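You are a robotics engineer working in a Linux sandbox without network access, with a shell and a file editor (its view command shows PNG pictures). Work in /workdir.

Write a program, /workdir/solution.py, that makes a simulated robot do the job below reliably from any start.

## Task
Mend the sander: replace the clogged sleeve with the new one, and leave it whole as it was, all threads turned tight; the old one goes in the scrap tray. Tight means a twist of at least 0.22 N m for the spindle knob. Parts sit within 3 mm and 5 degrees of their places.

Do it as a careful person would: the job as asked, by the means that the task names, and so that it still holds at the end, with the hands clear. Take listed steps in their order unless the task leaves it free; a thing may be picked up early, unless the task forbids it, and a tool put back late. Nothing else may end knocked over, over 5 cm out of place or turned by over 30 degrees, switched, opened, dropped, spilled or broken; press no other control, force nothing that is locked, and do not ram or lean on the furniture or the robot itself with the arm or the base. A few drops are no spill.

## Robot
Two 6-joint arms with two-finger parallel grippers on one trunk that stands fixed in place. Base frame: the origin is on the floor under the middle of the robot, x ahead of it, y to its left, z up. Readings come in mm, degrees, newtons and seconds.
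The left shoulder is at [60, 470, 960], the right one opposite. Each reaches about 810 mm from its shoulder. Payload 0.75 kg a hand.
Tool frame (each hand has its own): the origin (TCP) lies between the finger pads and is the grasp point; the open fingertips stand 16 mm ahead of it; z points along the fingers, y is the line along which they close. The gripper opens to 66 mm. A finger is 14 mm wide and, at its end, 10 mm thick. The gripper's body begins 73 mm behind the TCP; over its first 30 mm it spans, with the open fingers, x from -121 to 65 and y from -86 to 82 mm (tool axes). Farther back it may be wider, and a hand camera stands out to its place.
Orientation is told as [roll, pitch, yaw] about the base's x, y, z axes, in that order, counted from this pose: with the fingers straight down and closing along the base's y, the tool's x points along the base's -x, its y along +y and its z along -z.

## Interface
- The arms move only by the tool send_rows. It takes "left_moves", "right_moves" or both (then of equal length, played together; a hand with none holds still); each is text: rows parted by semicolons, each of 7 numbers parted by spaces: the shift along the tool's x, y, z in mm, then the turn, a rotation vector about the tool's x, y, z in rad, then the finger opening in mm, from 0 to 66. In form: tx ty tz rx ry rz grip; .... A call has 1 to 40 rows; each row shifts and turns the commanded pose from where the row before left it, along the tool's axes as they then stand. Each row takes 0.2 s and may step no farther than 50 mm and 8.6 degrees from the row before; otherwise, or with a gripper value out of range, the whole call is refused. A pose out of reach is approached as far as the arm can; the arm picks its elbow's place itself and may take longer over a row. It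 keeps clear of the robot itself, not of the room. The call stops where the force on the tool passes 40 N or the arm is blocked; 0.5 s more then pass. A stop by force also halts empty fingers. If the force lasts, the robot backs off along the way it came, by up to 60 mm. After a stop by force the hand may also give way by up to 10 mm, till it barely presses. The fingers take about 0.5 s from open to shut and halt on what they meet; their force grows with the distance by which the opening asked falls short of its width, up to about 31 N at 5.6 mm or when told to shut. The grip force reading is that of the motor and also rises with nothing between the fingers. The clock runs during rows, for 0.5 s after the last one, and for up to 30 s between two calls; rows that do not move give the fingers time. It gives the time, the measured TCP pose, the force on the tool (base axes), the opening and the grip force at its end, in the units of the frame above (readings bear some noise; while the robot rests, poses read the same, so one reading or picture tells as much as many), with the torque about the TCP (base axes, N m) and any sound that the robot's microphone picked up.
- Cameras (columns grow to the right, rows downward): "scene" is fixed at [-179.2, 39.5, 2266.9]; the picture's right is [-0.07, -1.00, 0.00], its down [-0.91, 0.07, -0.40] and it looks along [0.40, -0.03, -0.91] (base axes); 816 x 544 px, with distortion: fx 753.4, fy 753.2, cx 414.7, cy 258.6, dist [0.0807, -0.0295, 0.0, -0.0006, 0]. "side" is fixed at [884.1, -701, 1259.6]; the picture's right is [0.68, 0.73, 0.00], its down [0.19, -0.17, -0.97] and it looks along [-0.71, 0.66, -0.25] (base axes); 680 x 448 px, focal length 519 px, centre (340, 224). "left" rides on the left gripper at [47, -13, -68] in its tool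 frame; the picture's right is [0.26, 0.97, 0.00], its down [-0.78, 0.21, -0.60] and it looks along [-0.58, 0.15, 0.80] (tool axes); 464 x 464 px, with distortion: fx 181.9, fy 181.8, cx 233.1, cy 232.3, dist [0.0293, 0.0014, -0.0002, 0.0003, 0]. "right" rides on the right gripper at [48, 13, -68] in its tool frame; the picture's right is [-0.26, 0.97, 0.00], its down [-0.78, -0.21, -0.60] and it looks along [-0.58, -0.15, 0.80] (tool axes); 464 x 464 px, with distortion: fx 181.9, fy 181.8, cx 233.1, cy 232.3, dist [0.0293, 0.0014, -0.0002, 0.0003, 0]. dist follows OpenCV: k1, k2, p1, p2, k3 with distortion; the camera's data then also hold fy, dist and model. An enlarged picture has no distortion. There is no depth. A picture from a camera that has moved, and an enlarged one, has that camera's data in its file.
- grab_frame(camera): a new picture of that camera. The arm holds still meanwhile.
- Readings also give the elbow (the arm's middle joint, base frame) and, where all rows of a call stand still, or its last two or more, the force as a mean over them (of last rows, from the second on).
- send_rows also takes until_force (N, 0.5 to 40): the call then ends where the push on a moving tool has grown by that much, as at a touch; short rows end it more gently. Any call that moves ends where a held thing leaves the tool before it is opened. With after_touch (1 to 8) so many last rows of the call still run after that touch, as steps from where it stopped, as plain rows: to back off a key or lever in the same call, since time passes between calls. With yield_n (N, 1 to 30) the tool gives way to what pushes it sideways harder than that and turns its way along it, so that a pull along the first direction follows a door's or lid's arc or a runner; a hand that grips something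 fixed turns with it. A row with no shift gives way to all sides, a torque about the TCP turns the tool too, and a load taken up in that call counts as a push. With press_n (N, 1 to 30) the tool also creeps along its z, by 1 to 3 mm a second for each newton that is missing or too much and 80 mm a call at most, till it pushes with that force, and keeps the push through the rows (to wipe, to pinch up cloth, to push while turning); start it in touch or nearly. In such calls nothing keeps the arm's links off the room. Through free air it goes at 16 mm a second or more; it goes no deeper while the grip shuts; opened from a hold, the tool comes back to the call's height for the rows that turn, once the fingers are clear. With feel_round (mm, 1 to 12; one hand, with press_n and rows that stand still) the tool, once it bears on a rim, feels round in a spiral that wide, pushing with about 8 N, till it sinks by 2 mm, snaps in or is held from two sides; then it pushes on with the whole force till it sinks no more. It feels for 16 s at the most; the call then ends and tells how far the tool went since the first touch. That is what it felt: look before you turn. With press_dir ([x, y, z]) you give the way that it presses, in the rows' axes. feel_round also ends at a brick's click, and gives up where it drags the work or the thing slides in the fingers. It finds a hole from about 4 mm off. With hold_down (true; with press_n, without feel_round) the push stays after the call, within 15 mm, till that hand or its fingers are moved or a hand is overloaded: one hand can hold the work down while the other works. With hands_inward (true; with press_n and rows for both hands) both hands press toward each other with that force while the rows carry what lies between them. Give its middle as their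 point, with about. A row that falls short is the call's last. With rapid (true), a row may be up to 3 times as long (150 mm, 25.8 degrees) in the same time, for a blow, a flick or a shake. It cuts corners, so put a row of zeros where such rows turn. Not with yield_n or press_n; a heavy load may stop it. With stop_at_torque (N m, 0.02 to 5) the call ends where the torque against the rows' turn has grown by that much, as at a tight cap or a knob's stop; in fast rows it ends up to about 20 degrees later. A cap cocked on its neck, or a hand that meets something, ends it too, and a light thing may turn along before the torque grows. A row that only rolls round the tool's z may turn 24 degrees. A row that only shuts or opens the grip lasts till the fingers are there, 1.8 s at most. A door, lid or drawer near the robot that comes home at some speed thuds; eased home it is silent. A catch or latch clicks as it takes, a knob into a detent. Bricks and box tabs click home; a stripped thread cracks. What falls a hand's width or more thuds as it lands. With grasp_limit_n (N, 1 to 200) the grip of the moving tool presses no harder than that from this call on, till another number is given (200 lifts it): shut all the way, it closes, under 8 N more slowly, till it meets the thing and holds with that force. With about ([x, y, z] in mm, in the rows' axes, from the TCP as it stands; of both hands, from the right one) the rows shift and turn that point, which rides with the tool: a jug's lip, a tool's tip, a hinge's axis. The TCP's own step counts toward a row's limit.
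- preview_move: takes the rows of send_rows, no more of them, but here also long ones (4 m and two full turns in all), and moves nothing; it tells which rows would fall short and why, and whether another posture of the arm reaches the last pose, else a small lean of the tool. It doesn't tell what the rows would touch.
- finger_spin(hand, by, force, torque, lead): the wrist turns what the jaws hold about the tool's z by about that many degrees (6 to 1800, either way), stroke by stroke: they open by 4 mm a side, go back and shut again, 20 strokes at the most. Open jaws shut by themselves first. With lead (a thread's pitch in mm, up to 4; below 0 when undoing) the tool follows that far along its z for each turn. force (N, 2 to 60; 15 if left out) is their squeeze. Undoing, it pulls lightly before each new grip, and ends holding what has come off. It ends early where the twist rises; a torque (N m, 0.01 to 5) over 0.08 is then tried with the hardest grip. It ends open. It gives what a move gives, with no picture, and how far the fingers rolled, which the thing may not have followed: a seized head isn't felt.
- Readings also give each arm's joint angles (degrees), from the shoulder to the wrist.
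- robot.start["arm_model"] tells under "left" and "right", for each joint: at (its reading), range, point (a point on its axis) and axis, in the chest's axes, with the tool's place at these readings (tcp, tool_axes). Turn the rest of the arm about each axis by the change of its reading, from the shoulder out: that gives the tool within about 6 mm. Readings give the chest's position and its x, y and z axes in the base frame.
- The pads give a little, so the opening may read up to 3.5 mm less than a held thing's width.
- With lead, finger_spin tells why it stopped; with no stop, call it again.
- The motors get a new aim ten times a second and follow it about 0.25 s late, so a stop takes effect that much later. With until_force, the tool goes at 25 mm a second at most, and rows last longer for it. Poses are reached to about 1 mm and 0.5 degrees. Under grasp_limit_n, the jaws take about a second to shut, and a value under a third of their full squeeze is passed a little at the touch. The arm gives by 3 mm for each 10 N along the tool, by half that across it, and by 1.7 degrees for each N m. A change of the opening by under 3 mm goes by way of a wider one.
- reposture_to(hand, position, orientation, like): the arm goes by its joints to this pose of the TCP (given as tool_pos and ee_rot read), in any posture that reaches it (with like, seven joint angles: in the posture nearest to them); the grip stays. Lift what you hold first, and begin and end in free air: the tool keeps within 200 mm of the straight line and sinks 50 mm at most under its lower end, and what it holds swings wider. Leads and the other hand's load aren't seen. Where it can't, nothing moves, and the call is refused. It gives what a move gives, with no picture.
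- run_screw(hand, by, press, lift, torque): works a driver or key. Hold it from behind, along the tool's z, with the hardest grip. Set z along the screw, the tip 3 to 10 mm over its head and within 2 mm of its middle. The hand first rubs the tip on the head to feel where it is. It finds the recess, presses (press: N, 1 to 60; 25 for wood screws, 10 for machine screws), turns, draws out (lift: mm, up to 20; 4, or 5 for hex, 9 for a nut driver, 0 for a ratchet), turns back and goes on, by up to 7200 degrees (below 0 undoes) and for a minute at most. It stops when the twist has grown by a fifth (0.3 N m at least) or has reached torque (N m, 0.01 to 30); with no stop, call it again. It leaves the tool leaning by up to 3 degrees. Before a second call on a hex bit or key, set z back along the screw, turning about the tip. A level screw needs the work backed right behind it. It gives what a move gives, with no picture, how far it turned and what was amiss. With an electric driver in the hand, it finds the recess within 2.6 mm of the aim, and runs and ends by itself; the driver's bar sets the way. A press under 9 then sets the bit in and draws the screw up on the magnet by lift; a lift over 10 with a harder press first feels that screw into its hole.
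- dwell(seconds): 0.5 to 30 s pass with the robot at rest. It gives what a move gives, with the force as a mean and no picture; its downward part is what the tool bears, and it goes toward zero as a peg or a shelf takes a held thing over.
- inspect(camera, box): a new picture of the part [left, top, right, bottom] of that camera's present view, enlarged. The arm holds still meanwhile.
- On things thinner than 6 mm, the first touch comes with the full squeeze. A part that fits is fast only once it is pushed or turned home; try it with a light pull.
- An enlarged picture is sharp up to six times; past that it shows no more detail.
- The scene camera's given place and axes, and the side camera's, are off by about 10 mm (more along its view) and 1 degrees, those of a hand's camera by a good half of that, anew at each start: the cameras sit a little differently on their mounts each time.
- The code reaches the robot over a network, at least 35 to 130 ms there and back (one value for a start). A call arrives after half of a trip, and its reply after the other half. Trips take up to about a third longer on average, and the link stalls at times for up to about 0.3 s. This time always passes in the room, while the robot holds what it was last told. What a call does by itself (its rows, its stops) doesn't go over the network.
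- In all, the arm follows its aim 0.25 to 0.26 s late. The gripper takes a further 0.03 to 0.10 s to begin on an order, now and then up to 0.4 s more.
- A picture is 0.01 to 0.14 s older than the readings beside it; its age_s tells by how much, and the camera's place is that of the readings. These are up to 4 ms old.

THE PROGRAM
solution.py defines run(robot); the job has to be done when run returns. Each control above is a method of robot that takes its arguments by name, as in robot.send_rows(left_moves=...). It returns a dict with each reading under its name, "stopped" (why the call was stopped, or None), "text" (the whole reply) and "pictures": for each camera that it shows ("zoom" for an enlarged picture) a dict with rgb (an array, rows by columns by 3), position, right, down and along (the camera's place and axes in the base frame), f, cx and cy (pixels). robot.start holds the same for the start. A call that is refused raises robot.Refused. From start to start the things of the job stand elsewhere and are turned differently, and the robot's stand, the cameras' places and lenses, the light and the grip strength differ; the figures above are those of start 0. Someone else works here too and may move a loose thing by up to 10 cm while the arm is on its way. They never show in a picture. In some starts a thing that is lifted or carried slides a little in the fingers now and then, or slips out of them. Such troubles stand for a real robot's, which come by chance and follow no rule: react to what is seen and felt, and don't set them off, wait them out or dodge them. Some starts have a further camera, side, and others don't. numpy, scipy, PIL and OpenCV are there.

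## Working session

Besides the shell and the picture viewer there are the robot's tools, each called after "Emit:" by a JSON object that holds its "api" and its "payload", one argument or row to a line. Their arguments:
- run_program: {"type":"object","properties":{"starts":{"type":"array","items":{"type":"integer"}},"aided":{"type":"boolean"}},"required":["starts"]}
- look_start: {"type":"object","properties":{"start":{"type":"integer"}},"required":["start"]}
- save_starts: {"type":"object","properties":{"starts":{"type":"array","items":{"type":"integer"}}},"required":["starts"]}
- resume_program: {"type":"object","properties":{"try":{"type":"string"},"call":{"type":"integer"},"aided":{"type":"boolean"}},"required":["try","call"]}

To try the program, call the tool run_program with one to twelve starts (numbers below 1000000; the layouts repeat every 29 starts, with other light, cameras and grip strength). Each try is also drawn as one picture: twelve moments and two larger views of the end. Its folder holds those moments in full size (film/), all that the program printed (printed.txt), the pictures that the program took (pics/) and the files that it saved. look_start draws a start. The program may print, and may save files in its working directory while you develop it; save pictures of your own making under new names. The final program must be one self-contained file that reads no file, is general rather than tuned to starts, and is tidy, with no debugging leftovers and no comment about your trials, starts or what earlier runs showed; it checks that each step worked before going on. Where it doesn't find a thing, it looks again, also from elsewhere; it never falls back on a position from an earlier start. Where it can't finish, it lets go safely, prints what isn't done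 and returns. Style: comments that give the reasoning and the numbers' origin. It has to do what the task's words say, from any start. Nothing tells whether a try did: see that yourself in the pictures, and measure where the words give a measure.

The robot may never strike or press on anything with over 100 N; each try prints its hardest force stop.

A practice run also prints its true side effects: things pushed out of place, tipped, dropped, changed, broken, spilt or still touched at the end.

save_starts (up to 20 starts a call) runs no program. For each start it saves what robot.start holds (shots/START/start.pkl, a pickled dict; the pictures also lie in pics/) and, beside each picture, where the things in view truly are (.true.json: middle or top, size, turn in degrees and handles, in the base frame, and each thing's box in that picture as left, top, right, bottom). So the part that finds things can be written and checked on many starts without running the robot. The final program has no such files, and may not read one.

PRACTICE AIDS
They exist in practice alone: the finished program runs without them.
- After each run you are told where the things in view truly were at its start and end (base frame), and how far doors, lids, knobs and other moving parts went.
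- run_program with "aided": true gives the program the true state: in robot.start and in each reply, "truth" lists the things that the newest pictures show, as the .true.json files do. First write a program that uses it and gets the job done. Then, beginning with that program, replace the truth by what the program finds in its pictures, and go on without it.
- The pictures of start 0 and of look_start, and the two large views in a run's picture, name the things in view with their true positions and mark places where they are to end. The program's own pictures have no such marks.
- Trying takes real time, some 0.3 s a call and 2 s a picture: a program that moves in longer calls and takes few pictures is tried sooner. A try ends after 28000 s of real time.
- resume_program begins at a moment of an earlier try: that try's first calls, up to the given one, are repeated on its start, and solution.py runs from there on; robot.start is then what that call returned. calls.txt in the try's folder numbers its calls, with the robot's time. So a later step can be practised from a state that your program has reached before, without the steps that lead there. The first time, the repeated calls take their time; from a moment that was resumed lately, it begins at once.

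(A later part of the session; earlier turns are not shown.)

```bash
cd /workdir && ls runs | tail -15 && cmp solution.py runs/033_start1012/solution.py && echo same && wc solution.py && ls runs/033_start1019 && tail -30 runs/033_start1019/printed.txt
```

```text
031_start1011
032_start1001
032_start1008
033_start1012
033_start1013
033_start1014
033_start1015
033_start1016
033_start1017
033_start1018
033_start1019
033_start1020
033_start1021
033_start1022
033_start1023
same
 1775 13005 97358 solution.py
calls.txt
film
film.png
pics
printed.txt
solution.py
Trying again: the left arm was stopped (stopped in row 2 (left hand): the held thing left the tool; the commanded pose is now the measured one)
The sander is mended; its knob took a twist of 0.46 N m.
```

```bash
cd /workdir && for s in runs/033_start*; do echo "== $s"; cat $s/printed.txt | tail -8; done
```

```text
== runs/033_start1012
Trying again: the collar does not go down
The sander is mended; its knob took a twist of 0.44 N m.
== runs/033_start1013
The sander is mended; its knob took a twist of 0.46 N m.
== runs/033_start1014
The sander is mended; its knob took a twist of 0.45 N m.
== runs/033_start1015
The sander is mended; its knob took a twist of 0.49 N m.
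== runs/033_start1016
The sander is mended; its knob took a twist of 0.46 N m.
== runs/033_start1017
The sander is mended; its knob took a twist of 0.53 N m.
== runs/033_start1018
The sander is mended; its knob took a twist of 0.47 N m.
== runs/033_start1019
Trying again: the left arm was stopped (stopped in row 2 (left hand): the held thing left the tool; the commanded pose is now the measured one)
The sander is mended; its knob took a twist of 0.46 N m.
== runs/033_start1020
Trying again: the left arm was stopped (stopped in row 2 (left hand): the held thing left the tool; the commanded pose is now the measured one)
The sander is mended; its knob took a twist of 0.42 N m.
== runs/033_start1021
The sander is mended; its knob took a twist of 0.43 N m.
== runs/033_start1022
The sander is mended; its knob took a twist of 0.47 N m.
== runs/033_start1023
The sander is mended; its knob took a twist of 0.50 N m.
```

View /workdir/runs/033_start1019/film.png

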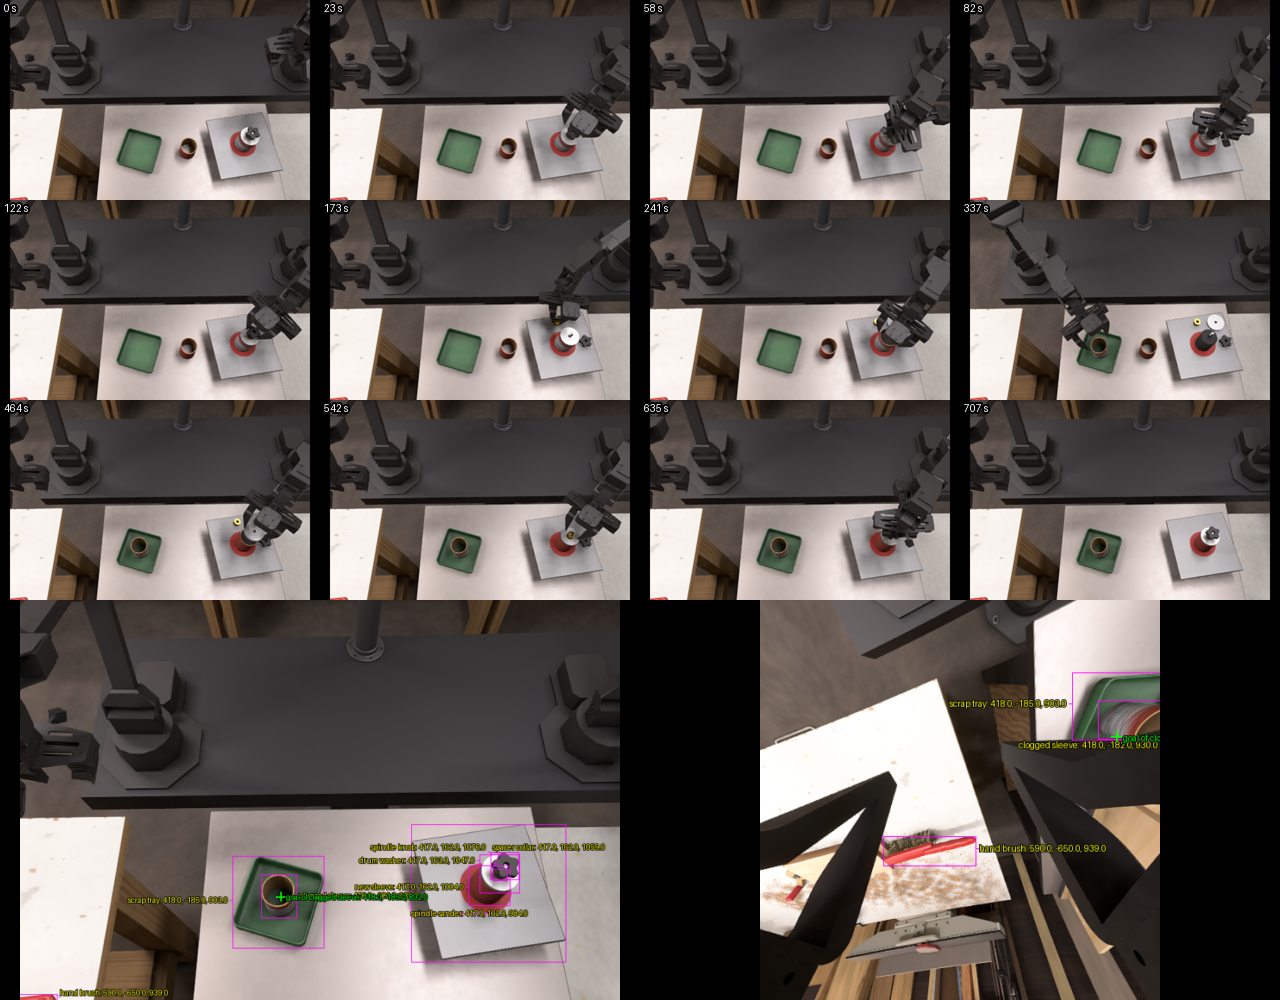

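View /workdir/runs/033_start1012/film.png

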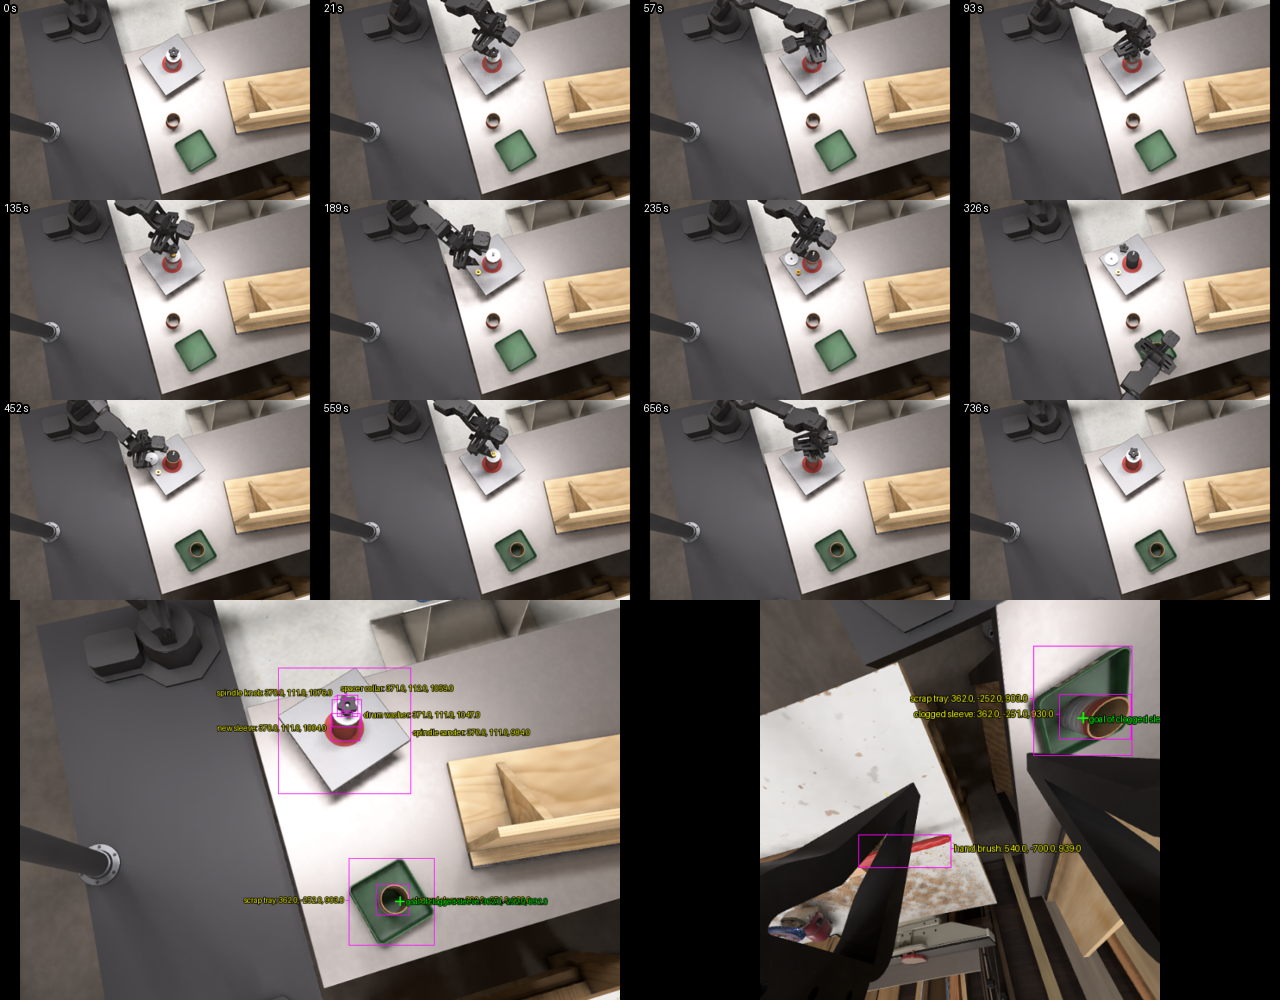

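```bash
cd /workdir && grep -nE "open\(|pickle|truth|imwrite|imread|\.save\(|np\.load|os\.|sys\.|DEBUG|TODO" solution.py; echo "--- wording"; grep -niE "\b(trial|trials|practice|run [0-9]+|start [0-9]+|earlier (run|start|tr))" solution.py; echo "--- imports"; grep -nE "^(import|from) " solution.py; echo "--- prints"; grep -n "print(" solution.py; python -m py_compile solution.py && echo compiles; sed -n 1,30p solution.py
```

```text
--- wording
476:            return (lambda trial: np.zeros(0)), np.zeros(0)
--- imports
15:import copy
17:import cv2
18:import numpy as np
19:from scipy.ndimage import gaussian_filter1d
20:from scipy.spatial.transform import Rotation
--- prints
1626:                print("Trying again:", mishap)
1751:                print("While withdrawing:", mishap)
1752:        print("Not done: taking the %s hand clear" % arm.hand)
1772:        print("The sander is mended; its knob took a twist of %.2f N m." % job.twist)
1774:        print("Stopped: %s. Not done: %s." % (trouble, "; ".join(step[0] for step in steps)))
compiles
"""Changes the sleeve of a spindle sander.

On the spindle sit, from the bottom up: the sleeve on its drum, a washer, a collar and a star knob. The left hand
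unscrews the knob and parks the three small parts on the sander's table. The sleeves change hands on that table,
since the right arm is the one that reaches the tray and the new sleeve. Then all goes back on in reverse order,
and the knob is tightened against the measured twist.

The arms' readings are off by millimetres and degrees, while the bores leave less than a millimetre of play. So
each hand takes its pose from its own camera: edge models of the sander and of the parts are fitted to the
pictures. Every step ends with such a look, and a part that isn't where it should be is searched for.

Poses are 4 x 4 matrices in the sander's frame: the origin is on the spindle's axis in the plane of the table, z is
up, and x runs along a table edge, away from the robot. Units are mm, N and N m.
"""
import copy

import cv2
import numpy as np
from scipy.ndimage import gaussian_filter1d
from scipy.spatial.transform import Rotation

inv, norm = np.linalg.inv, np.linalg.norm
rad, deg = np.radians, np.degrees
UP = np.array([0.0, 0.0, 1.0])


class Trouble(Exception):
    """A step could not be done or could not be confirmed."""
```

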